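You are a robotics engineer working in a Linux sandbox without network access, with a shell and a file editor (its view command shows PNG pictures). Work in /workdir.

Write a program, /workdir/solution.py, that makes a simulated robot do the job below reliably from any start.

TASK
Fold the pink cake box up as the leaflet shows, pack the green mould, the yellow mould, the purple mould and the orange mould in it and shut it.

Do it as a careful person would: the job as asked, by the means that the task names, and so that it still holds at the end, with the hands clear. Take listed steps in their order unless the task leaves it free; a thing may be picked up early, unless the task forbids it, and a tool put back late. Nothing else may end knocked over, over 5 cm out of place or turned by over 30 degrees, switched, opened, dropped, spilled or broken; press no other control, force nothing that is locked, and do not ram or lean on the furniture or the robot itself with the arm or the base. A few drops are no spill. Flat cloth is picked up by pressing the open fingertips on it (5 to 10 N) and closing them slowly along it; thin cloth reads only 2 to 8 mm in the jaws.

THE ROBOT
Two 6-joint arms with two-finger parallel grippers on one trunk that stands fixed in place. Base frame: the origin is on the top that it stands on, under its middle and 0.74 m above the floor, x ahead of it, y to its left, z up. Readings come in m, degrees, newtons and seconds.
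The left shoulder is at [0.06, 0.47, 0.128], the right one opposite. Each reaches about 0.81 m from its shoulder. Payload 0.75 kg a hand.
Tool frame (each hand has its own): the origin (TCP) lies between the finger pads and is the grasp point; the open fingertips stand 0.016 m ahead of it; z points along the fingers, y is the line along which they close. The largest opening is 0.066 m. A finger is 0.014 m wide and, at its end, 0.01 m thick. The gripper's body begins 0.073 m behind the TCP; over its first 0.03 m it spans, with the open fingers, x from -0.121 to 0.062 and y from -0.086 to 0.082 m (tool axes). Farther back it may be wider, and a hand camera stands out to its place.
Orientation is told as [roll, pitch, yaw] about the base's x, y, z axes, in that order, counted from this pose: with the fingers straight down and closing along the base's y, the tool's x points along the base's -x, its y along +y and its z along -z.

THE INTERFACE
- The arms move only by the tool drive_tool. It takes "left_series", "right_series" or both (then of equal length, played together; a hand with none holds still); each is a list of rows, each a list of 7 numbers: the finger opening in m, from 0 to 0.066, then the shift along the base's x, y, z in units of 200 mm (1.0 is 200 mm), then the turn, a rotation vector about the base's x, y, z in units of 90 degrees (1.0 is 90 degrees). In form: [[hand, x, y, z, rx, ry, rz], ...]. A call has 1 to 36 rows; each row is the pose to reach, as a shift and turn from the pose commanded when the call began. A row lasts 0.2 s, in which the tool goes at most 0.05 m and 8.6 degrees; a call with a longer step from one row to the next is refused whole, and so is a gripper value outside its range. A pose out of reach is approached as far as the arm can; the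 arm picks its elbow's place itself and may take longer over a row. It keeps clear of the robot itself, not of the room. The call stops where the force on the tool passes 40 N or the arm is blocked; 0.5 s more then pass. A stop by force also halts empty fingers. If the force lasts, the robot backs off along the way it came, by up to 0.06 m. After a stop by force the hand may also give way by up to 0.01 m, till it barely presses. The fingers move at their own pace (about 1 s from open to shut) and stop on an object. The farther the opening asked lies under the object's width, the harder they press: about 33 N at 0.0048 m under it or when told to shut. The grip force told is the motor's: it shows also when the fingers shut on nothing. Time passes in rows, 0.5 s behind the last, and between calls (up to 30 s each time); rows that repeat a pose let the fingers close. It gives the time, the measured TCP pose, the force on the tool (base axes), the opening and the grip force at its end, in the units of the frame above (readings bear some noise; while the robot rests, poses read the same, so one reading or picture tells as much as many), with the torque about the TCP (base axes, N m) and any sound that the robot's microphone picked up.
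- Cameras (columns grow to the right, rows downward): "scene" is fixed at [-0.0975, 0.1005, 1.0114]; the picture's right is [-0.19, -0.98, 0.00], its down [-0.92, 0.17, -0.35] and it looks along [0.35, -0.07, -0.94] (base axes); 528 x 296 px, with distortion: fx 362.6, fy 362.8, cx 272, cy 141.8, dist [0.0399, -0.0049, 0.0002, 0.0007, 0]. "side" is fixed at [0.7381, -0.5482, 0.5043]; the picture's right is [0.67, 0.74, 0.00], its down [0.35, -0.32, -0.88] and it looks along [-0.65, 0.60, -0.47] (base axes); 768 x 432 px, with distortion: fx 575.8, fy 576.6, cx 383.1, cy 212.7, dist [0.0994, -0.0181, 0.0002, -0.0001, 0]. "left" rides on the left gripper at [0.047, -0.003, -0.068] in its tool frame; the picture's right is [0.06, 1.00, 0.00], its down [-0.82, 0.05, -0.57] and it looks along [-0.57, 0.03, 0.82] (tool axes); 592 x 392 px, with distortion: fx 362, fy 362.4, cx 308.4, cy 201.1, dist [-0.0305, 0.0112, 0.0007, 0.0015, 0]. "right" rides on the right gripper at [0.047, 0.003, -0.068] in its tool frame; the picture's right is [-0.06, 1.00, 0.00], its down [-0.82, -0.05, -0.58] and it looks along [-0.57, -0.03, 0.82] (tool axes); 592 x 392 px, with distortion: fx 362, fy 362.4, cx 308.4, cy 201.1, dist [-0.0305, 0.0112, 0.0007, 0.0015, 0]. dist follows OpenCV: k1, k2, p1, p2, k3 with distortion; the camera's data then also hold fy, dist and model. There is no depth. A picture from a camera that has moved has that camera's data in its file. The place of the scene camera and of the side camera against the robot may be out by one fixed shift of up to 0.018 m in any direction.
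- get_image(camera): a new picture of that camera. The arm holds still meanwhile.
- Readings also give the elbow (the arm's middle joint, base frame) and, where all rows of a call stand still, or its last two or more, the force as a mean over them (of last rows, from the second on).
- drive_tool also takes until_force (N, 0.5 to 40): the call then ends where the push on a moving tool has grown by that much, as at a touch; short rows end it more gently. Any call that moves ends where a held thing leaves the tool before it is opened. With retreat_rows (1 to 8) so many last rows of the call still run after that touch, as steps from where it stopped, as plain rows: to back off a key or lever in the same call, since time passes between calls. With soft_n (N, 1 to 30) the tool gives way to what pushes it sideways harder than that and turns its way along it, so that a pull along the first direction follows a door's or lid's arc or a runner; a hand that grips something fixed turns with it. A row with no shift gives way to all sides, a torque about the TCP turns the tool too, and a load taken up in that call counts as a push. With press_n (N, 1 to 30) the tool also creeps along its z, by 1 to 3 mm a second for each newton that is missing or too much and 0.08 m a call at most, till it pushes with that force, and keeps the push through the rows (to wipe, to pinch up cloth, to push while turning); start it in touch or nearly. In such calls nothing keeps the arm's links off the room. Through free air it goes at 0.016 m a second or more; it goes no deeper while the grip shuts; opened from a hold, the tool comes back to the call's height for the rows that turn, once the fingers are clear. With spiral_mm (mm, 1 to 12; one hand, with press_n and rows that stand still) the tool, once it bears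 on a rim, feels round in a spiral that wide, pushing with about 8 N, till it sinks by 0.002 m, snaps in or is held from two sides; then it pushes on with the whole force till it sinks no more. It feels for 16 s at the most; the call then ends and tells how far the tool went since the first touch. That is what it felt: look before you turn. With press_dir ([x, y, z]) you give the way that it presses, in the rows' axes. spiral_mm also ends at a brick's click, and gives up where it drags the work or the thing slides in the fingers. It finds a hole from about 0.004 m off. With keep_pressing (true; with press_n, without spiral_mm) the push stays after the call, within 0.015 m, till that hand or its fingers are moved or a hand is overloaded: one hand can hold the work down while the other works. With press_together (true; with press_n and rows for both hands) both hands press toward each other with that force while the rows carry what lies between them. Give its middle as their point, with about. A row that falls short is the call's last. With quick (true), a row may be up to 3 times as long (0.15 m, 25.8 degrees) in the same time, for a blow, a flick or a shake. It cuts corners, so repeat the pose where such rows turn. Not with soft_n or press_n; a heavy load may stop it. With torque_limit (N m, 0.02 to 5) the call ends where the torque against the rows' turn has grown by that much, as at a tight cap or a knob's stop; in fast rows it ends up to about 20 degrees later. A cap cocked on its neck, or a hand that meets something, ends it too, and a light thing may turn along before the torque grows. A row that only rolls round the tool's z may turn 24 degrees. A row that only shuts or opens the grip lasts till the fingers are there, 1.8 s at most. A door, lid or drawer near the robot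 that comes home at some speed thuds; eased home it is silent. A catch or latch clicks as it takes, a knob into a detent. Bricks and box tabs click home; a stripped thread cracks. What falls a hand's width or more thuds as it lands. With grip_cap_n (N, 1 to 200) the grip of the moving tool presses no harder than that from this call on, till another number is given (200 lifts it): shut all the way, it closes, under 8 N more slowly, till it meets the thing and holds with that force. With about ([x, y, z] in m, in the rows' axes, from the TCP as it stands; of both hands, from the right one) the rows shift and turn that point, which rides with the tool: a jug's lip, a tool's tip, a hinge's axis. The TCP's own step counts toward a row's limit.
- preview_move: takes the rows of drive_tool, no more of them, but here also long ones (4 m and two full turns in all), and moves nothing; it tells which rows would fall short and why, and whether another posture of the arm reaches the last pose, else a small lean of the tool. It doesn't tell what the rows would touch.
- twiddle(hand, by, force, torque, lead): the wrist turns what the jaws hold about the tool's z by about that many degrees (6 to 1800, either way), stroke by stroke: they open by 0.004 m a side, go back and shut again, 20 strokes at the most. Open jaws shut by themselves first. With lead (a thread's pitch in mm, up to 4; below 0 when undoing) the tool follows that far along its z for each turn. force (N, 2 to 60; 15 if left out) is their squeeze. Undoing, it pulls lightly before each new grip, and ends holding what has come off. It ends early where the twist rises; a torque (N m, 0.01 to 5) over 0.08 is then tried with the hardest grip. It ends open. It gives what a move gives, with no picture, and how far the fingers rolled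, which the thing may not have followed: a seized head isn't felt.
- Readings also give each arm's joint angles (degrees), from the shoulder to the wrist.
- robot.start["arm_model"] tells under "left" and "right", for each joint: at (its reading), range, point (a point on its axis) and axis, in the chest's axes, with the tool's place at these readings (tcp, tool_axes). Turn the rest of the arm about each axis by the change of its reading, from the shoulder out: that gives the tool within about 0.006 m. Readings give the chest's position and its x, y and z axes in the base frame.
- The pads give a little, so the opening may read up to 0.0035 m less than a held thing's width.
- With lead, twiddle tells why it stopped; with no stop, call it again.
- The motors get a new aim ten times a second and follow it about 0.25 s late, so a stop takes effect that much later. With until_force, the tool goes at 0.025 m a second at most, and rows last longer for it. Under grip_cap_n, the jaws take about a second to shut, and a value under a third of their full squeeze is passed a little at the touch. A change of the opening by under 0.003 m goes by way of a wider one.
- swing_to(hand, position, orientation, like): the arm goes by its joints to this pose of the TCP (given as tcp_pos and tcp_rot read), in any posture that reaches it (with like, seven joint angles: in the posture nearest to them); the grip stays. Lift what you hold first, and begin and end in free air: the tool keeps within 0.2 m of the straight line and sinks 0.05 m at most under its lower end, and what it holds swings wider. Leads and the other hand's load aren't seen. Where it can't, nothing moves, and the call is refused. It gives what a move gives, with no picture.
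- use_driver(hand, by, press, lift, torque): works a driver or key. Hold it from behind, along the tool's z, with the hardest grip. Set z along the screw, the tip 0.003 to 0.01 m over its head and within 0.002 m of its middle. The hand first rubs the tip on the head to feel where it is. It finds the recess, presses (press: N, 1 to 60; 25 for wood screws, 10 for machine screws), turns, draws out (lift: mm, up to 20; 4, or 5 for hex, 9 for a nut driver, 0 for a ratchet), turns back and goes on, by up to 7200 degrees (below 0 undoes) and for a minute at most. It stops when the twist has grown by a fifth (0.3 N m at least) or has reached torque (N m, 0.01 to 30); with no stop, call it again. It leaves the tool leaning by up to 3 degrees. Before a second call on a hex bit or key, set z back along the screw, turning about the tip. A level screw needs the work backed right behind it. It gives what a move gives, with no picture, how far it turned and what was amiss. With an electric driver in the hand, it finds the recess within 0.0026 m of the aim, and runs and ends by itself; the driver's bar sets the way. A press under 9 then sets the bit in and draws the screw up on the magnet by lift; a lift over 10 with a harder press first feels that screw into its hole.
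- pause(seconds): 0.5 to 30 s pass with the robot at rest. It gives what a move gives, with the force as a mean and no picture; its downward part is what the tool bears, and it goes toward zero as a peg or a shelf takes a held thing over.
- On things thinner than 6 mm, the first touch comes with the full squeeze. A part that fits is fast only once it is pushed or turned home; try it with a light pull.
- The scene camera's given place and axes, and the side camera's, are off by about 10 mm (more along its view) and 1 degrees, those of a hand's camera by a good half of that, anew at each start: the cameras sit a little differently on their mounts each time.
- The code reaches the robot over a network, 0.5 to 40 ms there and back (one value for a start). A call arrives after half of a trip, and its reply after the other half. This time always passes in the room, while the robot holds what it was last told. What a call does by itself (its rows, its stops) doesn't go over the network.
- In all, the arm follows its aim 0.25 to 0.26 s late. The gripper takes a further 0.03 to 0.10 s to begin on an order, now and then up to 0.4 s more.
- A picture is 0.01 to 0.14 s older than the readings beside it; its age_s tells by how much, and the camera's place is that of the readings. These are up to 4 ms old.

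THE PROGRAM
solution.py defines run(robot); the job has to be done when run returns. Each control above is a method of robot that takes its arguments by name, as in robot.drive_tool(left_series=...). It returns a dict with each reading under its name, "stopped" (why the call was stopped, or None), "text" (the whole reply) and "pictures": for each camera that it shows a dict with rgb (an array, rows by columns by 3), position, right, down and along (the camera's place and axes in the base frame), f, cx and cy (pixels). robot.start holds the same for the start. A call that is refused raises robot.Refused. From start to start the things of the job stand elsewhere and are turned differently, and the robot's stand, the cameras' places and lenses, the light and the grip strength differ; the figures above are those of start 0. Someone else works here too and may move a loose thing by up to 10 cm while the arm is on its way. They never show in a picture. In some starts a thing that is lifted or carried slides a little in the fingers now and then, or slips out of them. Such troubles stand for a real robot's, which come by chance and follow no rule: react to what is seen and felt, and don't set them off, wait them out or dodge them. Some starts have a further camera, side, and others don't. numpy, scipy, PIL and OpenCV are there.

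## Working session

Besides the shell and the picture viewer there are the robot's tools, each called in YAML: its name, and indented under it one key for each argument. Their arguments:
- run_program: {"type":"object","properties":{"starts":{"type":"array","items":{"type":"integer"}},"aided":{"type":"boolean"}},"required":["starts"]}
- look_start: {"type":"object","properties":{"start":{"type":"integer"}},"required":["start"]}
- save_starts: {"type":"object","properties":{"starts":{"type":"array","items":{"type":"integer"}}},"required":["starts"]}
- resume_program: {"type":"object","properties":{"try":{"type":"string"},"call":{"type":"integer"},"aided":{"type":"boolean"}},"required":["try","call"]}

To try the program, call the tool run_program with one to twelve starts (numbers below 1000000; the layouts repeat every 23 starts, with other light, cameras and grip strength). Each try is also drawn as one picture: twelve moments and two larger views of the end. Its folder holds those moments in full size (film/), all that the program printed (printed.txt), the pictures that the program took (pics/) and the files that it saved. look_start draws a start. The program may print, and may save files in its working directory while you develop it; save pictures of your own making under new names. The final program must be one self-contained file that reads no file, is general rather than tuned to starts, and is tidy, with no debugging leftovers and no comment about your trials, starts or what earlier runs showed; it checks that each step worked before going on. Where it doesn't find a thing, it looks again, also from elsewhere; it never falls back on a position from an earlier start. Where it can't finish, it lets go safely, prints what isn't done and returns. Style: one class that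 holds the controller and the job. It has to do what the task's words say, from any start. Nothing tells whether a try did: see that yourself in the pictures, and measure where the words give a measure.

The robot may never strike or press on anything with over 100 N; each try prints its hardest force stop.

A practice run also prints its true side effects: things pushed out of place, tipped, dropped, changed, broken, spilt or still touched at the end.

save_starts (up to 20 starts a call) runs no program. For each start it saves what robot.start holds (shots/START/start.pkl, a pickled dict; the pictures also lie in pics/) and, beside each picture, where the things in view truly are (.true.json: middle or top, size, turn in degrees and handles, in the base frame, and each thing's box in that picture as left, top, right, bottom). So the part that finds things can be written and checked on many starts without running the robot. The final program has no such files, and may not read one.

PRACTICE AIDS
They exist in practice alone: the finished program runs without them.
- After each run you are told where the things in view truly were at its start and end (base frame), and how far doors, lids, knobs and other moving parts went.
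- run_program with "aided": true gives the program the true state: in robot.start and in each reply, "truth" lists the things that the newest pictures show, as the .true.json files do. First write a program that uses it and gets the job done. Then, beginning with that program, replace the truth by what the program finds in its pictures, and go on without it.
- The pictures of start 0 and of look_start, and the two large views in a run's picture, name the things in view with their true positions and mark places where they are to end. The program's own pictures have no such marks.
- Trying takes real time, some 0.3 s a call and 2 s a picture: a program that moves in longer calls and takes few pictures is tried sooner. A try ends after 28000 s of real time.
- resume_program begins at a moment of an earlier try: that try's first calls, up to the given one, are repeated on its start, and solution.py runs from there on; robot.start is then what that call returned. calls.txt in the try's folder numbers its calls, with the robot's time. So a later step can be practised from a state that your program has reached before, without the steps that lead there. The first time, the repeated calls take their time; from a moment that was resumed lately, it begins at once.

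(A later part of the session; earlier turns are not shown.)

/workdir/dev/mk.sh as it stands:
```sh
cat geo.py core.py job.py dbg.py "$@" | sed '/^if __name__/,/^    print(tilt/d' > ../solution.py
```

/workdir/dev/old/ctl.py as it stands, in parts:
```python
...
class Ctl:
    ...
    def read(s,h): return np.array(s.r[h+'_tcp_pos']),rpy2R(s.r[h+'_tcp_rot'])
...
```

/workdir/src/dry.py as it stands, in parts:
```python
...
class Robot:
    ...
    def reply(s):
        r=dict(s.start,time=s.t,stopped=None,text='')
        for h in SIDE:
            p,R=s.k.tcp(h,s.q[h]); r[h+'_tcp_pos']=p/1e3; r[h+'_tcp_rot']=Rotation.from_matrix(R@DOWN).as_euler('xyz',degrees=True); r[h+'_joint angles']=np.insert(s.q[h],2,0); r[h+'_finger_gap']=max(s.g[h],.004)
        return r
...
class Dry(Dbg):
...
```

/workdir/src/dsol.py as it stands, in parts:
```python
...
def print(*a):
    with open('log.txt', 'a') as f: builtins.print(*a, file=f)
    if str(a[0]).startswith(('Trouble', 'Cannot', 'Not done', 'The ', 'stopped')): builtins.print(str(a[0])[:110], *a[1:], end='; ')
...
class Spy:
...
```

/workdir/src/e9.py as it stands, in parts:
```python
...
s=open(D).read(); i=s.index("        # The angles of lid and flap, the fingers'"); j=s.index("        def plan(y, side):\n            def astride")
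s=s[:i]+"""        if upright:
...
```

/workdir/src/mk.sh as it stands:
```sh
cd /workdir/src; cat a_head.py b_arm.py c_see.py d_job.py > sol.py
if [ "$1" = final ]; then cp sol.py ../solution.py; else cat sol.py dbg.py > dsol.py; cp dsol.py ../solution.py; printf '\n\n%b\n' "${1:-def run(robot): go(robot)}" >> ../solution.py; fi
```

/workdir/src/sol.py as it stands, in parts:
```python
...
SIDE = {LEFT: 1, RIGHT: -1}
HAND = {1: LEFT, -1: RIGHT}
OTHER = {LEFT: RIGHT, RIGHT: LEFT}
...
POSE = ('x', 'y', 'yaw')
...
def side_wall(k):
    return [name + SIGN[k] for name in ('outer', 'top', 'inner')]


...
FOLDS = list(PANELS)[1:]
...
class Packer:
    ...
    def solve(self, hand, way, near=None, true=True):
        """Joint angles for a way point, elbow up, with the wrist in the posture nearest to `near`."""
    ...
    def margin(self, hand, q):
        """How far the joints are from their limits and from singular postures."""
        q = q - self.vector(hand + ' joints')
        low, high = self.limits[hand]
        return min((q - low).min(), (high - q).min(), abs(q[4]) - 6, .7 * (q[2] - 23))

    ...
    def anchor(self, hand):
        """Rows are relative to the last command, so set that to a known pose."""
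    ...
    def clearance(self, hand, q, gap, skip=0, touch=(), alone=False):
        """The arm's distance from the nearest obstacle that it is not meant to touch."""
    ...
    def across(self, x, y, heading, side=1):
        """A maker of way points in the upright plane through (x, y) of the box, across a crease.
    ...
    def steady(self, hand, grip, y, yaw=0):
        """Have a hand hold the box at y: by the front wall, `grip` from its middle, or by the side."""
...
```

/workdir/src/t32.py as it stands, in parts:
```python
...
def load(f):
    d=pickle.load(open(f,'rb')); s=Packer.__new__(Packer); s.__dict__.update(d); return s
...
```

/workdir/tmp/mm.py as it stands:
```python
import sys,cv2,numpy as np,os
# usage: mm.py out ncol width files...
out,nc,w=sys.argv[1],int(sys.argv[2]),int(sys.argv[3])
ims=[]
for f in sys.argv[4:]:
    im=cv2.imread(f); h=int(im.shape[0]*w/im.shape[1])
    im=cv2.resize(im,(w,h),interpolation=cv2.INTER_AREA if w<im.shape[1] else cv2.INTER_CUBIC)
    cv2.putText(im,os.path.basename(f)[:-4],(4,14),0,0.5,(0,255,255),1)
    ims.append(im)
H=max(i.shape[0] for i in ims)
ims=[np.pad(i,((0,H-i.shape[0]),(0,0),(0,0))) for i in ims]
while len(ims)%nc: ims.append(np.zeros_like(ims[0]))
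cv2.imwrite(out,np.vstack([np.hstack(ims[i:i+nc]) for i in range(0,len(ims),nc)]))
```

View /workdir/tmp/m1.png

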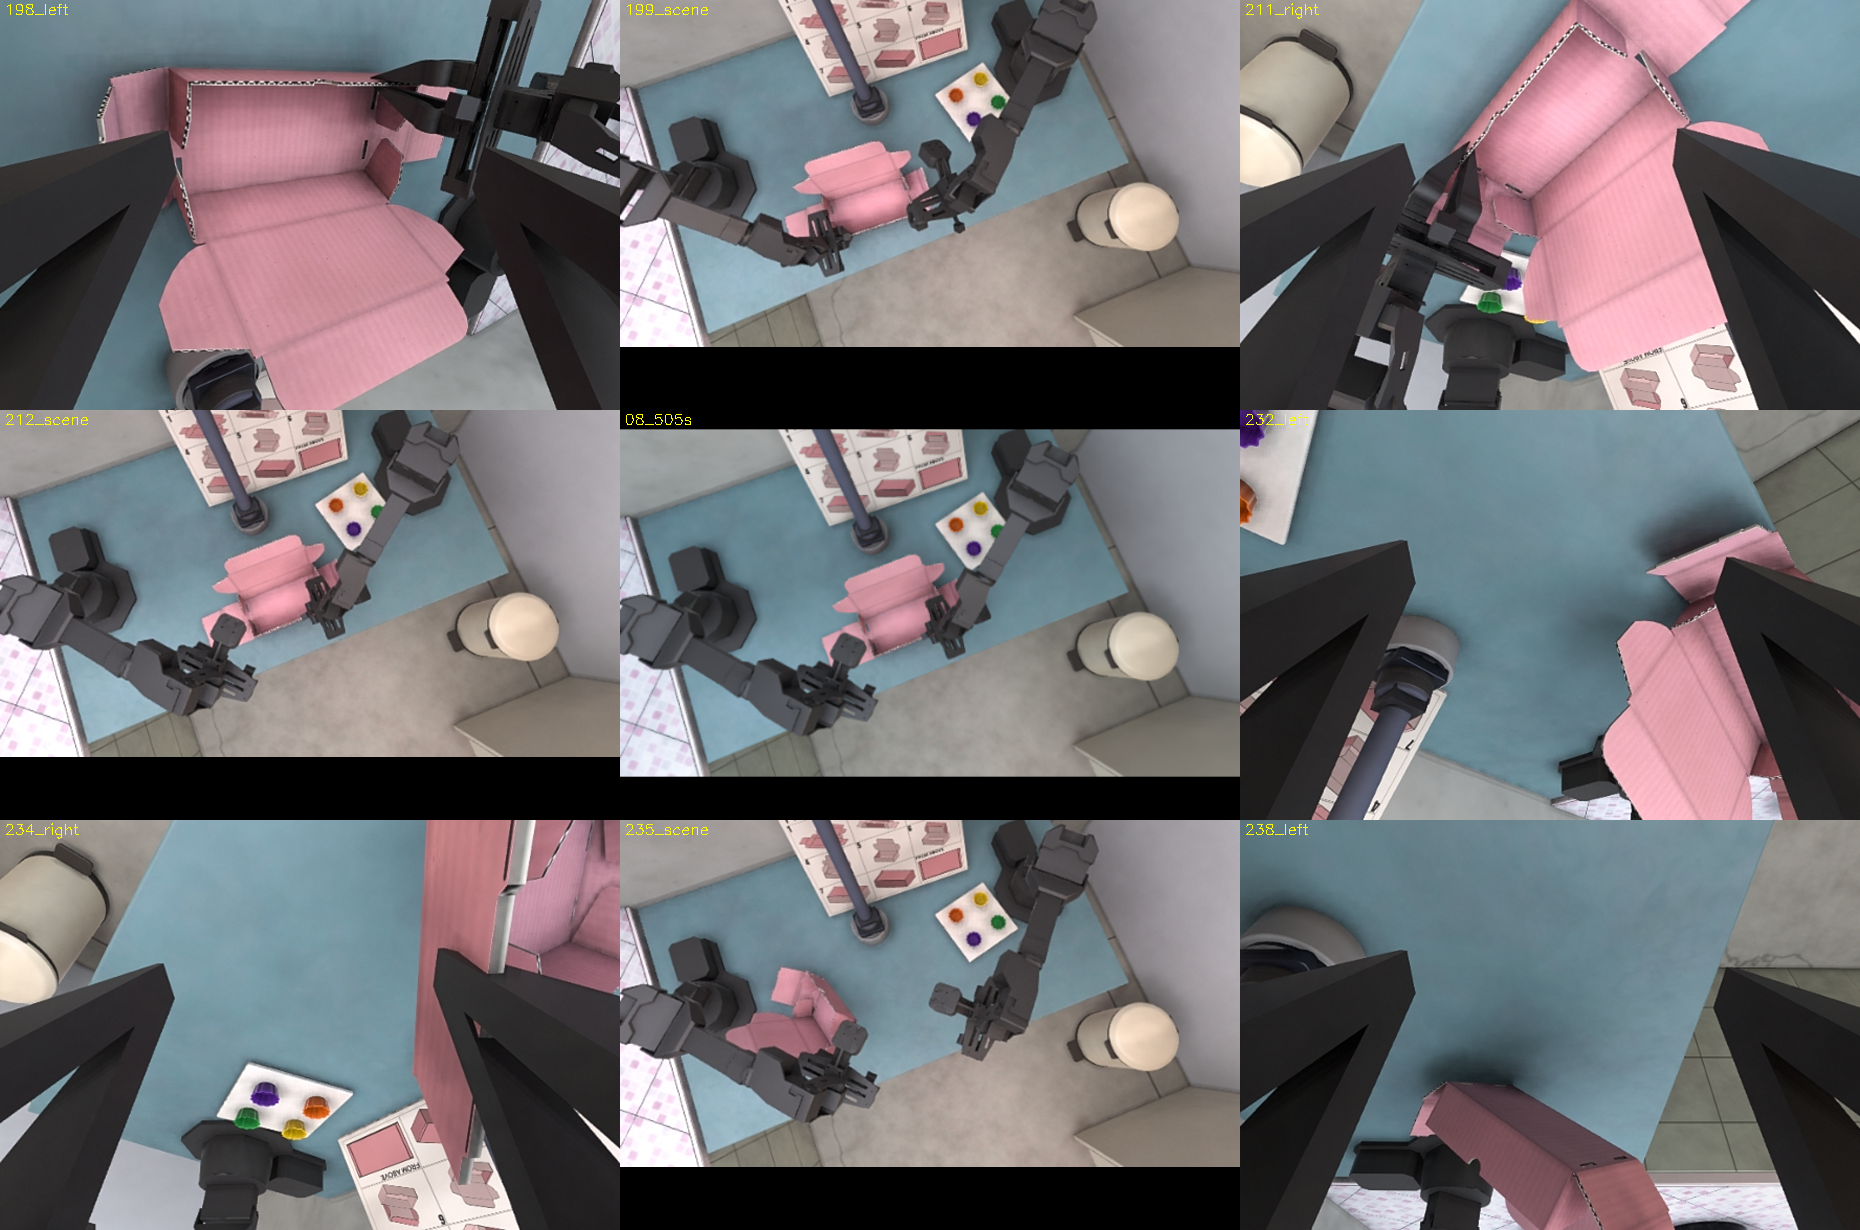

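```bash
cd /workdir/runs/084_start354; python3 /workdir/tmp/mm.py /workdir/tmp/m1.png 2 940 pics/234_right.png pics/240_right.png pics/243_left.png pics/245_right.png; ls /workdir/runs/084_start354/pics | grep -c side; python3 - <<'E'
import json
for f in ('211_right','232_left','234_right','238_left','240_right','243_left','245_right','256_right','262_right'):
    d=json.load(open(f'pics/{f}.json')); print(f,d['position'],d['along'])
E
```

```text
2
211_right [0.3993, -0.1765, 0.3202] [-0.4622, 0.5645, -0.6839]
232_left [0.3958, 0.1843, 0.3207] [-0.5018, -0.5731, -0.6479]
234_right [0.3953, -0.1716, 0.3201] [-0.4688, 0.5635, -0.6801]
238_left [0.2495, 0.237, 0.3208] [-0.0183, -0.7454, -0.6665]
240_right [0.2535, -0.2286, 0.3217] [0.0175, 0.7265, -0.6869]
243_left [0.4651, 0.0905, 0.3234] [-0.6786, -0.1348, -0.7221]
245_right [0.4638, -0.0744, 0.3142] [-0.6679, 0.1063, -0.7366]
256_right [0.4008, -0.1771, 0.3198] [-0.4664, 0.5599, -0.6848]
262_right [0.3153, -0.2729, 0.322] [-0.4676, 0.5649, -0.6799]
```

View /workdir/tmp/m1.png

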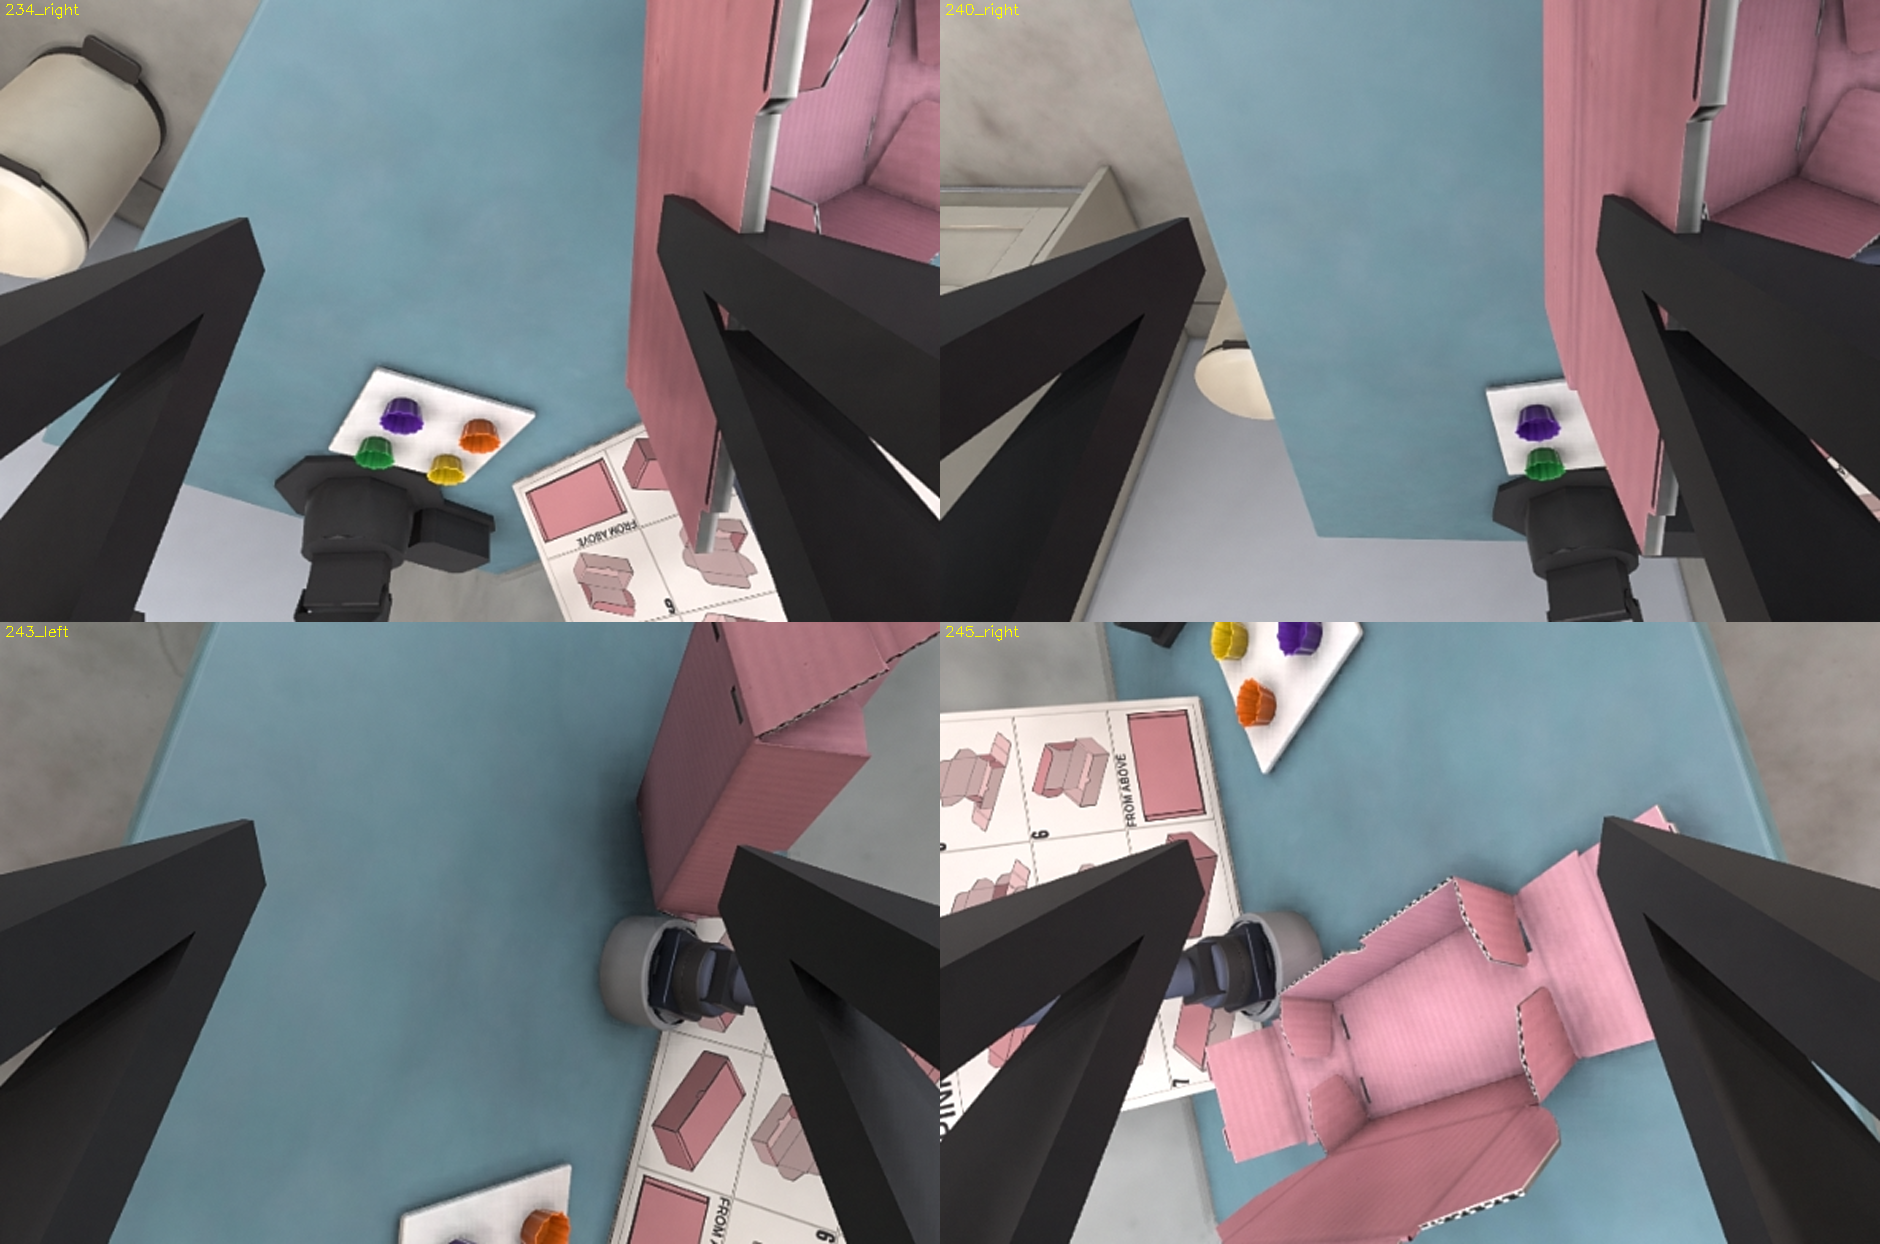

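```bash
cd /workdir/runs; grep -l "raise_side:" */log.txt | head -20; grep -h "raise_side:" $(grep -l "raise_side:" */log.txt | tail -6) | cut -c1-200 | tail -70; cat /workdir/src/dry.py
```

```text
"""kinematic dry run: perfect robot, every step succeeds"""
import sys,pickle,time; sys.path.insert(0,'../dev')
import dsol; from dsol import *
import lay
dsol.SAVE=False; dsol.VERBOSE='-v' in sys.argv
EDGE={6:310,8:310,12:260,7:410,9:410,18:410,19:410}
STREAM=[]
class Robot:
    class Refused(Exception): pass
    def __init__(s,n):
        s.start=pickle.load(open(f'/workdir/shots/{n}/start.pkl','rb')); s.t=0; s.k=Packer(s); s.q=dict(s.k.joints); s.c={h:s.k.tcp(h,s.q[h]) for h in SIDE}; s.g={h:.066 for h in SIDE}
    def reply(s):
        r=dict(s.start,time=s.t,stopped=None,text='')
        for h in SIDE:
            p,R=s.k.tcp(h,s.q[h]); r[h+'_tcp_pos']=p/1e3; r[h+'_tcp_rot']=Rotation.from_matrix(R@DOWN).as_euler('xyz',degrees=True); r[h+'_joint angles']=np.insert(s.q[h],2,0); r[h+'_finger_gap']=max(s.g[h],.004)
        return r
    def swing_to(s,hand,position,orientation,like):
        STREAM.append(np.r_[position,orientation,like])
        s.c[hand]=np.array(position)*1e3,Rotation.from_euler('xyz',orientation,degrees=True).as_matrix()@DOWN; s.q[hand]=np.array(like)[JOINTS]; s.t+=2.5; return s.reply()
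    def drive_tool(s,**k):
        STREAM.extend(np.ravel(v)*1. for v in k.values())
        for h in SIDE:
            p0,R0=s.c[h]
            for row in k.get(h+'_series',[]):
                row=np.array(row); p=p0+row[1:4]*200; R=spin(row[4:]*90)@R0; f=3 if k.get('quick') else 1
                if norm(p-s.c[h][0])>50*f or norm(between(s.c[h][1],R))>8.6*f: print('!! REFUSED',h,norm(p-s.c[h][0]).round(),norm(between(s.c[h][1],R)).round(1),[x.name for x in traceback.extract_stack()[-7:-4]])
                s.q[h]=s.k.solve(h,Way(p+TIP*R[:,2],R),s.q[h]); s.c[h]=p,R; s.g[h]=row[0]
        s.t+=.5+.2*len(k.get('left_series') or k['right_series']); return s.reply()
    def get_image(s,camera): s.t+=1.2; return {'pictures':s.start['pictures']}
    def pause(s,seconds): s.t+=seconds; return s.reply()
class Dry(Dbg):
    def photograph(s,c): s.robot.get_image(camera=c)
    def get_bearings(s):
        for h in(RIGHT,LEFT): s.park(h)
        tr=lay.things(s.no); b=[x for x in tr if x['name']=='pink cake box'][0]; s.est.update(x=b['centre'][0]*1e3,y=b['centre'][1]*1e3,yaw=b['yaw']-90); s.edge=EDGE.get(s.no,360)
        s.moulds=dict(zip(COLOURS,np.unique([x['centre'] for x in tr if x['name']=='mould'],axis=0)*1e3-10.5*Z)); s.board=list(s.moulds.values()); n=len(s.survey(RIGHT)+s.survey(LEFT)); s.seen=dict(s.est)
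        if n<18: print('views',n)
    def search(s,*a): pass
    def overlap(s,v): return 1
    def measure(s,v,l): s.clicks=1; return 1
    def note_moulds(s,v): return []
    def sight(s,v,c): s.flip=-getattr(s,'flip',1); r=unit(np.array([s.flip*.3,0,-1])); return s.moulds[c]+19.5*Z-200*r,r
    def pack(s,c): super().pack(c); s.moulds[c]=s.on_box(-14,44*list(COLOURS).index(c)-66,3)
    def is_packed(s,c): return s.est['tuck']>40 or super().is_packed(c)
    def fold_ear(s,w,k):
        super().fold_ear(w,k)
        if w=='back': s.est['back']=75
    def take(s,step): s.aimed=step.aim; return Packer.take(s,step)
    def trace(s,v,n): pass
class Syn(Dbg):
    """synthetic pictures of what the program expects"""
    def photograph(s,c):
        rb=s.robot.rb; k=rb.k; p=dict(rb.start['pictures'][c]); p['dist']=np.zeros(5); s.robot.get_image(camera=c)
        if c in SIDE:
            tip,R=k.tool(c,rb.q[c]); p['position']=(tip+R@k.mount[c][0])/1e3; p['right'],p['down'],p['along']=(R@k.mount[c][1]).T
        if s.seen: k.est.update({a:s.est[a] for a in(*POSE,*FOLDS)})
        else: b=[x for x in lay.things(s.no) if x['name']=='pink cake box'][0]; k.est.update(x=b['centre'][0]*1e3,y=b['centre'][1]*1e3,yaw=b['yaw']-90)
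        if not k.moulds: k.moulds=dict(zip(COLOURS,np.unique([x['centre'] for x in lay.things(s.no) if x['name']=='mould'],axis=0)*1e3-10.5*Z))
        for i,m in enumerate(COLOURS):
            if s.seen and m not in s.moulds: k.moulds[m]=k.on_box(-14,44*i-66,3)
        v=k.develop(c,p); H,W=v.vote.shape; G=np.stack(np.meshgrid(np.arange(W),np.arange(H)),-1).reshape(-1,2); eye,r=k.rays(v,G)
        im=np.where(((eye-r*eye[2]/r[:,2:])[:,:1]<EDGE.get(s.no,360)),[90,140,160],[150,150,140]); m=cv2.dilate(k.outline(v,k.placed()).astype(np.uint8),np.ones((7,7))).ravel()>0
        im[np.nonzero(m)[0][meets_pink(eye,r[m],k.placed())]]=230,160,180
        for n,col in zip(COLOURS,((20,160,60),(220,190,20),(100,20,170),(240,100,20))): im[norm(np.cross(k.moulds[n]+19.5*Z-eye,unit(r)))<21]=col
        p['rgb']=im.reshape(H,W,3).astype(np.uint8); s.clicks=1; return s.develop(c,p)
import builtins
for n in [int(a) for a in sys.argv[1:] if a[0]!='-']:
    t=time.time(); s=(Syn if '-s' in sys.argv else Dry)(Spy(Robot(n))); s.no=n; s.aimed=''; dsol.print=lambda *a:builtins.print(*a,'<',s.aimed[4:]); print('==',n); s.work(); print(round(s.robot.t),'s',s.robot.n,'calls, cpu',round(time.time()-t))

import os
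if 'OUT' in os.environ: np.save(os.environ['OUT'],np.concatenate(STREAM))
```

```bash
cd /workdir/runs; ls | wc -l; ls | head -5; grep -l "tilt" */log.txt | wc -l; grep -h "tilt" */log.txt | cut -c1-200 | tail -20; grep -l "tilt" */printed.txt | head; for d in 079_start*/ 077_start*/; do grep -A3 "side_flap-_raised" $d/log.txt | grep look | tail -1 | cut -c1-140; done | head -30
```

```text
186
003_start0
004_start0
005_start9
006_start11
006_start9
78
  look29 0.88 t837 (269 -29 0) err[ 2.9 -1.3 -0.6] tilt1 i-=102[94]
  look5 0.84 t216 (295 -135 4) err[ 1.5  3.7 -0. ] tilt2 back=38[6] lid=7[11] tuck=8[0] wing+=8[1] wing-=4[0]
  look5 0.83 t214 (288 -145 7) err[ 1.7 -3.9 -0.7] tilt3 front=80[87] back=33[6] lid=16[10] fe+=-8[-12] wing+=-4[1] wing-=5[0]
  look33 0.90 t986 (268 18 0) err[ 2.1  1.9 -0.9] tilt1 be+=79[90]
  look5 0.81 t221 (288 -141 3) err[-6.3  1.  -1.5] tilt3 back=40[6] lid=9[12] wing+=-5[1] wing-=8[0]
  look28 0.90 t831 (272 -30 0) err[-4.2 -3.6  0.1] tilt1 front=89 be-=84[89] i-=99[94]
  look5 0.90 t215 (338 -134 8) err[-0.9 -0.7 -0.5] tilt2 front=82[88] back=39[6] lid=9
  look5 0.90 t215 (348 -136 6) err[1.7 0.9 0.1] tilt1 back=39[6] lid=8[10] tuck=8[-0] wing-=7[0]
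  look4 0.81 t212 (188 -150 19) err[1.5 0.6 0.1] tilt2 front=84[88] back=37[6] lid=10[12] tuck=6[0] wing-=7[0]
  look4 0.84 t200 (285 -135 3) err[-5.   4.   0.9] tilt3 front=79[88] back=36[6] lid=11 tuck=7[1] wing-=7[0]
  look5 0.74 t219 (293 -133 6) err[3.2 4.9 0.9] tilt3 back=36[6] lid=10 tuck=7[1]
  look28 0.80 t832 (269 -30 -0) err[0.7 0.4 0.9] tilt1 be-=82[89] wing-=5[0] i-=100[94]
  look4 0.92 t192 (292 -130 9) err[-0.4  1.8 -1. ] tilt2 front=81[88] back=37[6] lid=9[12] tuck=7[0] wing+=7[1]
  look27 0.81 t780 (271 -31 -1) err[-0.1  0.5 -0.5] tilt1 front=88 be-=82[89] i-=101[93]
  look5 0.91 t216 (297 -138 7) err[ 4.1 -1.6 -0.4] tilt2 back=38[6] lid=11 wing+=4[1]
  look5 0.86 t220 (291 -137 3) err[-2.4  0.2 -0. ] tilt3 front=81[88] back=35[6] lid=11 tuck=7[1] wing-=8[0]
  look32 0.83 t939 (270 19 -0) err[-3.9  2.6 -0.4] tilt1 be+=83[90] top+=74[83] i+=88[97]
  look33 0.83 t970 (270 22 -1) err[-3.8  4.   0.3] tilt1 lid=-3 be+=83[90] top+=74[83] i+=88[97] be-=84[90] wing-=93
  look5 0.89 t234 (287 -142 3) err[-4.  -4.6 -1.2] tilt3 front=77[87] back=38[6] lid=11
  look33 0.92 t961 (269 19 -0) err[-1.7 -2.8 -1.3] tilt1 be+=80[90] i+=101[95] wing-=-2
005_start9/printed.txt
007_start11/printed.txt
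  look15 0.90 t496 (269 4 0) err[1.3 3.3 0.1] back=78 be+=98[82] o-=44 top-=30 i-=4[2]
  look15 0.96 t515 (268 4 1) err[ 2.1  1.4 -0.4] back=77 top+=37[30] i+=12[1] o-=44 top-=30 i-=7[4]
  look15 0.93 t511 (270 5 -0) err[-3.4 -0.9 -0.1] back=79 top+=26[31] i+=9[2] o-=44 top-=30
  look15 0.95 t515 (268 2 1) err[-0.1 -0.8 -0.2] back=78 o-=45 top-=29 i-=4[2]
  look15 0.83 t503 (267 4 0) err[1.3 2.2 0.1] back=78 o-=44 top-=31
  look15 0.93 t499 (198 3 0) err[1.2 0.5 0.3] back=78 o-=44 top-=31
  look14 0.87 t499 (271 2 1) err[-6.7  5.9  0.5] o-=44 top-=30
  look15 0.79 t519 (270 4 0) err[0.1 3.4 0.4] back=76 wing+=1 o-=44 top-=32
  look14 0.92 t474 (268 4 -0) err[ 0.1  2.3 -0.1] back=79 o-=44 top-=32 i-=4
  look15 0.91 t504 (269 2 1) err[ 4.3 -2.  -0.5] back=78 top+=37[30] o-=44 top-=31 i-=4[2]
  look15 0.81 t506 (269 3 0) err[-3.7  2.2  0.4] back=78 o-=44 top-=31
  look16 0.93 t524 (267 4 -0) err[-1.8 -3.1 -0.3] back=80 tuck=-11 o-=45 top-=30
  look15 0.85 t527 (269 4 1) err[0.4 2.  0.6] back=78 o-=44 top-=30 i-=4
  look15 0.88 t513 (200 5 -0) err[1.9 0.5 0.5] o-=44 top-=32
  look15 0.88 t538 (268 2 1) err[ 2.1  1.2 -0.5] back=78 o-=44 top-=32
  look15 0.90 t504 (270 2 -0) err[-2.4 -1.3 -0. ] back=79 o-=45 top-=30
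  look15 0.86 t540 (269 4 -0) err[ 0.7 -0.4 -0.1] wing-=5[0] o-=44 top-=31 i-=4
  look15 0.81 t514 (269 6 0) err[-3.9  2.6  0.2] back=78 o-=44 top-=30
  look15 0.92 t540 (267 7 -0) err[-1.3 -3.5 -0.2] back=78 o-=45 top-=31
  look14 0.92 t509 (269 3 1) err[-6.9  4.7  0.6] back=76 o-=44 top-=31
  look15 0.83 t531 (268 1 0) err[1.4 3.3 1.2] top+=36[31] o-=44 top-=29 i-=5[2]
  look14 0.80 t508 (268 3 0) err[0.9 0.6 0. ] back=76 o-=44 top-=31
  look15 0.85 t508 (269 4 0) err[ 5.5 -0.9 -0.6] o-=44 top-=31
  look15 0.81 t501 (269 3 1) err[ 1.9  0.9 -0.2] back=77 o-=44 top-=32
```

```bash
cd /workdir/src; cat > t35.py <<'E'
import sys; sys.argv=sys.argv[:1]
exec(open('dry.py').read().split('import builtins\nfor n')[0])
import builtins,glob
P=builtins.print
for f in sorted(glob.glob('/workdir/runs/077_start*/at_side_flap*_raised_*.pkl')):
    n=int(f.split('start')[1].split('/')[0]); k=1 if 'flap+' in f else -1
    d=pickle.load(open(f,'rb'))
    rb=Robot(n%23); s=Dry(Spy(rb)); s.no=n%23
    for a in('edge','moulds','board','holder','grip','joints','gap','push'): setattr(s,a,d[a])
    s.est.update({a:d['est'][a] for a in (*POSE,*FOLDS)}); s.seen=dict(s.est)
    dsol.print=lambda *a:None
    s.reading=rb.reply()
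    hand=HAND[k]
    for h in SIDE: s.anchor(h)
    s.steady(OTHER[hand], *((72, -90) if k > 0 else (50, 0)))
    out=f'{n} {round(s.edge)} k{k}: '
    for pitch,z in ((-48,44),(-53,40),(-56,38),(-60,40)):
        best=[]
        for x,lean in ((8, 12), (8, 20), (15, 12),(8,0)):
            at=partial(s.across(x,108.2*k,90*k,k),lean=lean*k)
            ws=[at(135,z,pitch),at(86,z,pitch),at(66,67,pitch),at(33,84,pitch)]
            q=None;m=[]
            for w in ws: q=s.solve(hand,w,q); m.append((s.margin(hand,q),s.clearance(hand,q,0,2,side_wall(k))))
            m=np.array(m); best.append('%d/%d'%tuple(m.min(0)))
        out+=f'  [{pitch},{z}] '+' '.join(best)
    P(out)
E
export OMP_NUM_THREADS=1; sh mk.sh "def run(robot): go(robot)"; timeout 500 python3 t35.py
```

```text
0 361 k1:   [-48,44] 44/35 48/31 44/35 27/39  [-53,40] 44/20 47/17 45/20 29/24  [-56,38] 45/12 45/9 46/12 30/16  [-60,40] 47/6 44/3 47/6 33/10
0 361 k-1:   [-48,44] 41/35 47/31 42/35 32/39  [-53,40] 40/20 46/17 41/20 30/24  [-56,38] 39/12 45/9 40/12 30/16  [-60,40] 38/6 45/3 40/6 29/10
12 263 k1:   [-48,44] 33/35 42/31 34/35 16/39  [-53,40] 34/20 40/17 35/20 18/24  [-56,38] 33/12 39/9 34/12 21/16  [-60,40] 32/6 38/3 33/6 24/10
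12 263 k-1:   [-48,44] 27/35 33/31 29/35 20/39  [-53,40] 26/20 32/17 27/20 18/24  [-56,38] 25/12 31/9 27/12 17/16  [-60,40] 25/6 31/3 26/6 16/10
2 360 k1:   [-48,44] 44/33 48/31 45/35 28/29  [-53,40] 45/20 46/17 45/20 30/14  [-56,38] 46/12 45/9 46/12 31/6  [-60,40] 47/6 44/3 48/6 34/0
2 360 k-1:   [-48,44] 41/35 47/31 42/35 32/39  [-53,40] 40/20 46/17 41/20 30/24  [-56,38] 39/12 45/9 40/12 30/16  [-60,40] 38/6 45/3 40/6 29/10
50 355 k1:   [-48,44] 44/35 48/31 45/35 28/30  [-53,40] 45/20 46/17 45/20 29/16  [-56,38] 46/12 45/9 46/12 31/9  [-60,40] 47/6 44/3 48/6 34/6
50 355 k-1:   [-48,44] 41/35 47/31 42/35 32/39  [-53,40] 40/20 46/17 41/20 30/24  [-56,38] 39/12 45/9 40/12 30/16  [-60,40] 38/6 45/3 40/6 29/10
53 410 k1:   [-48,44] 45/28 47/31 46/31 29/18  [-53,40] 45/16 46/17 46/16 30/7  [-56,38] 46/7 45/9 47/8 32/5  [-60,40] 48/1 44/3 47/3 35/0
53 410 k-1:   [-48,44] 41/35 47/31 42/35 32/39  [-53,40] 40/20 46/17 41/20 31/24  [-56,38] 39/12 45/9 40/12 30/16  [-60,40] 39/6 45/3 40/6 29/10
56 356 k1:   [-48,44] 44/35 48/31 45/35 28/39  [-53,40] 45/20 46/17 46/20 30/24  [-56,38] 46/12 45/9 46/12 31/16  [-60,40] 48/6 44/3 47/6 34/10
56 356 k-1:   [-48,44] 41/35 47/31 42/35 32/39  [-53,40] 40/20 46/17 41/20 30/24  [-56,38] 39/12 45/9 40/12 30/16  [-60,40] 38/6 45/3 40/6 29/10
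59 357 k1:   [-48,44] 44/13 48/20 45/16 28/10  [-53,40] 45/4 46/14 45/11 30/0  [-56,38] 46/4 45/7 46/6 31/0  [-60,40] 47/0 44/1 48/1 34/0
59 357 k-1:   [-48,44] 41/35 47/31 42/35 32/39  [-53,40] 39/20 46/17 41/20 30/24  [-56,38] 39/12 45/9 40/12 30/16  [-60,40] 38/6 45/3 40/6 29/10
61 356 k1:   [-48,44] 43/35 48/31 44/35 27/39  [-53,40] 44/20 47/17 45/20 29/24  [-56,38] 45/12 46/9 45/12 30/16  [-60,40] 46/6 45/3 47/6 33/10
61 356 k-1:   [-48,44] 41/35 47/31 42/35 32/39  [-53,40] 39/20 46/17 41/20 30/24  [-56,38] 39/12 45/9 40/12 30/16  [-60,40] 38/6 45/3 40/6 29/10
62 360 k1:   [-48,44] 44/35 48/31 45/35 28/39  [-53,40] 45/20 46/17 45/20 29/24  [-56,38] 46/12 45/9 46/12 31/16  [-60,40] 47/6 44/3 48/6 34/10
62 360 k-1:   [-48,44] 41/35 47/31 42/35 32/39  [-53,40] 40/20 46/17 41/20 31/24  [-56,38] 39/12 45/9 40/12 30/16  [-60,40] 39/6 45/3 40/6 29/10
63 361 k1:   [-48,44] 45/10 47/12 45/12 29/10  [-53,40] 45/0 46/0 46/0 30/0  [-56,38] 46/0 45/0 47/0 32/0  [-60,40] 48/0 44/0 47/0 35/0
63 361 k-1:   [-48,44] 41/35 47/31 42/35 32/39  [-53,40] 40/20 46/17 41/20 30/24  [-56,38] 39/12 45/9 40/12 30/16  [-60,40] 38/6 45/3 40/6 29/10
67 364 k1:   [-48,44] 46/35 47/31 46/35 30/39  [-53,40] 46/20 45/17 47/20 31/24  [-56,38] 47/12 44/9 48/12 33/16  [-60,40] 47/6 43/3 46/6 35/10
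67 364 k-1:   [-48,44] 41/35 47/31 42/35 32/39  [-53,40] 40/20 46/17 41/20 30/24  [-56,38] 39/12 45/9 40/12 30/16  [-60,40] 38/6 45/3 40/6 29/10
9 412 k1:   [-48,44] 43/35 48/31 44/35 27/39  [-53,40] 44/20 47/17 45/20 29/24  [-56,38] 45/12 46/9 46/12 30/16  [-60,40] 47/6 45/3 47/6 33/10
9 412 k-1:   [-48,44] 41/35 47/31 42/35 32/39  [-53,40] 40/20 46/17 41/20 31/24  [-56,38] 39/12 45/9 40/12 30/16  [-60,40] 39/6 45/3 40/6 29/10
```

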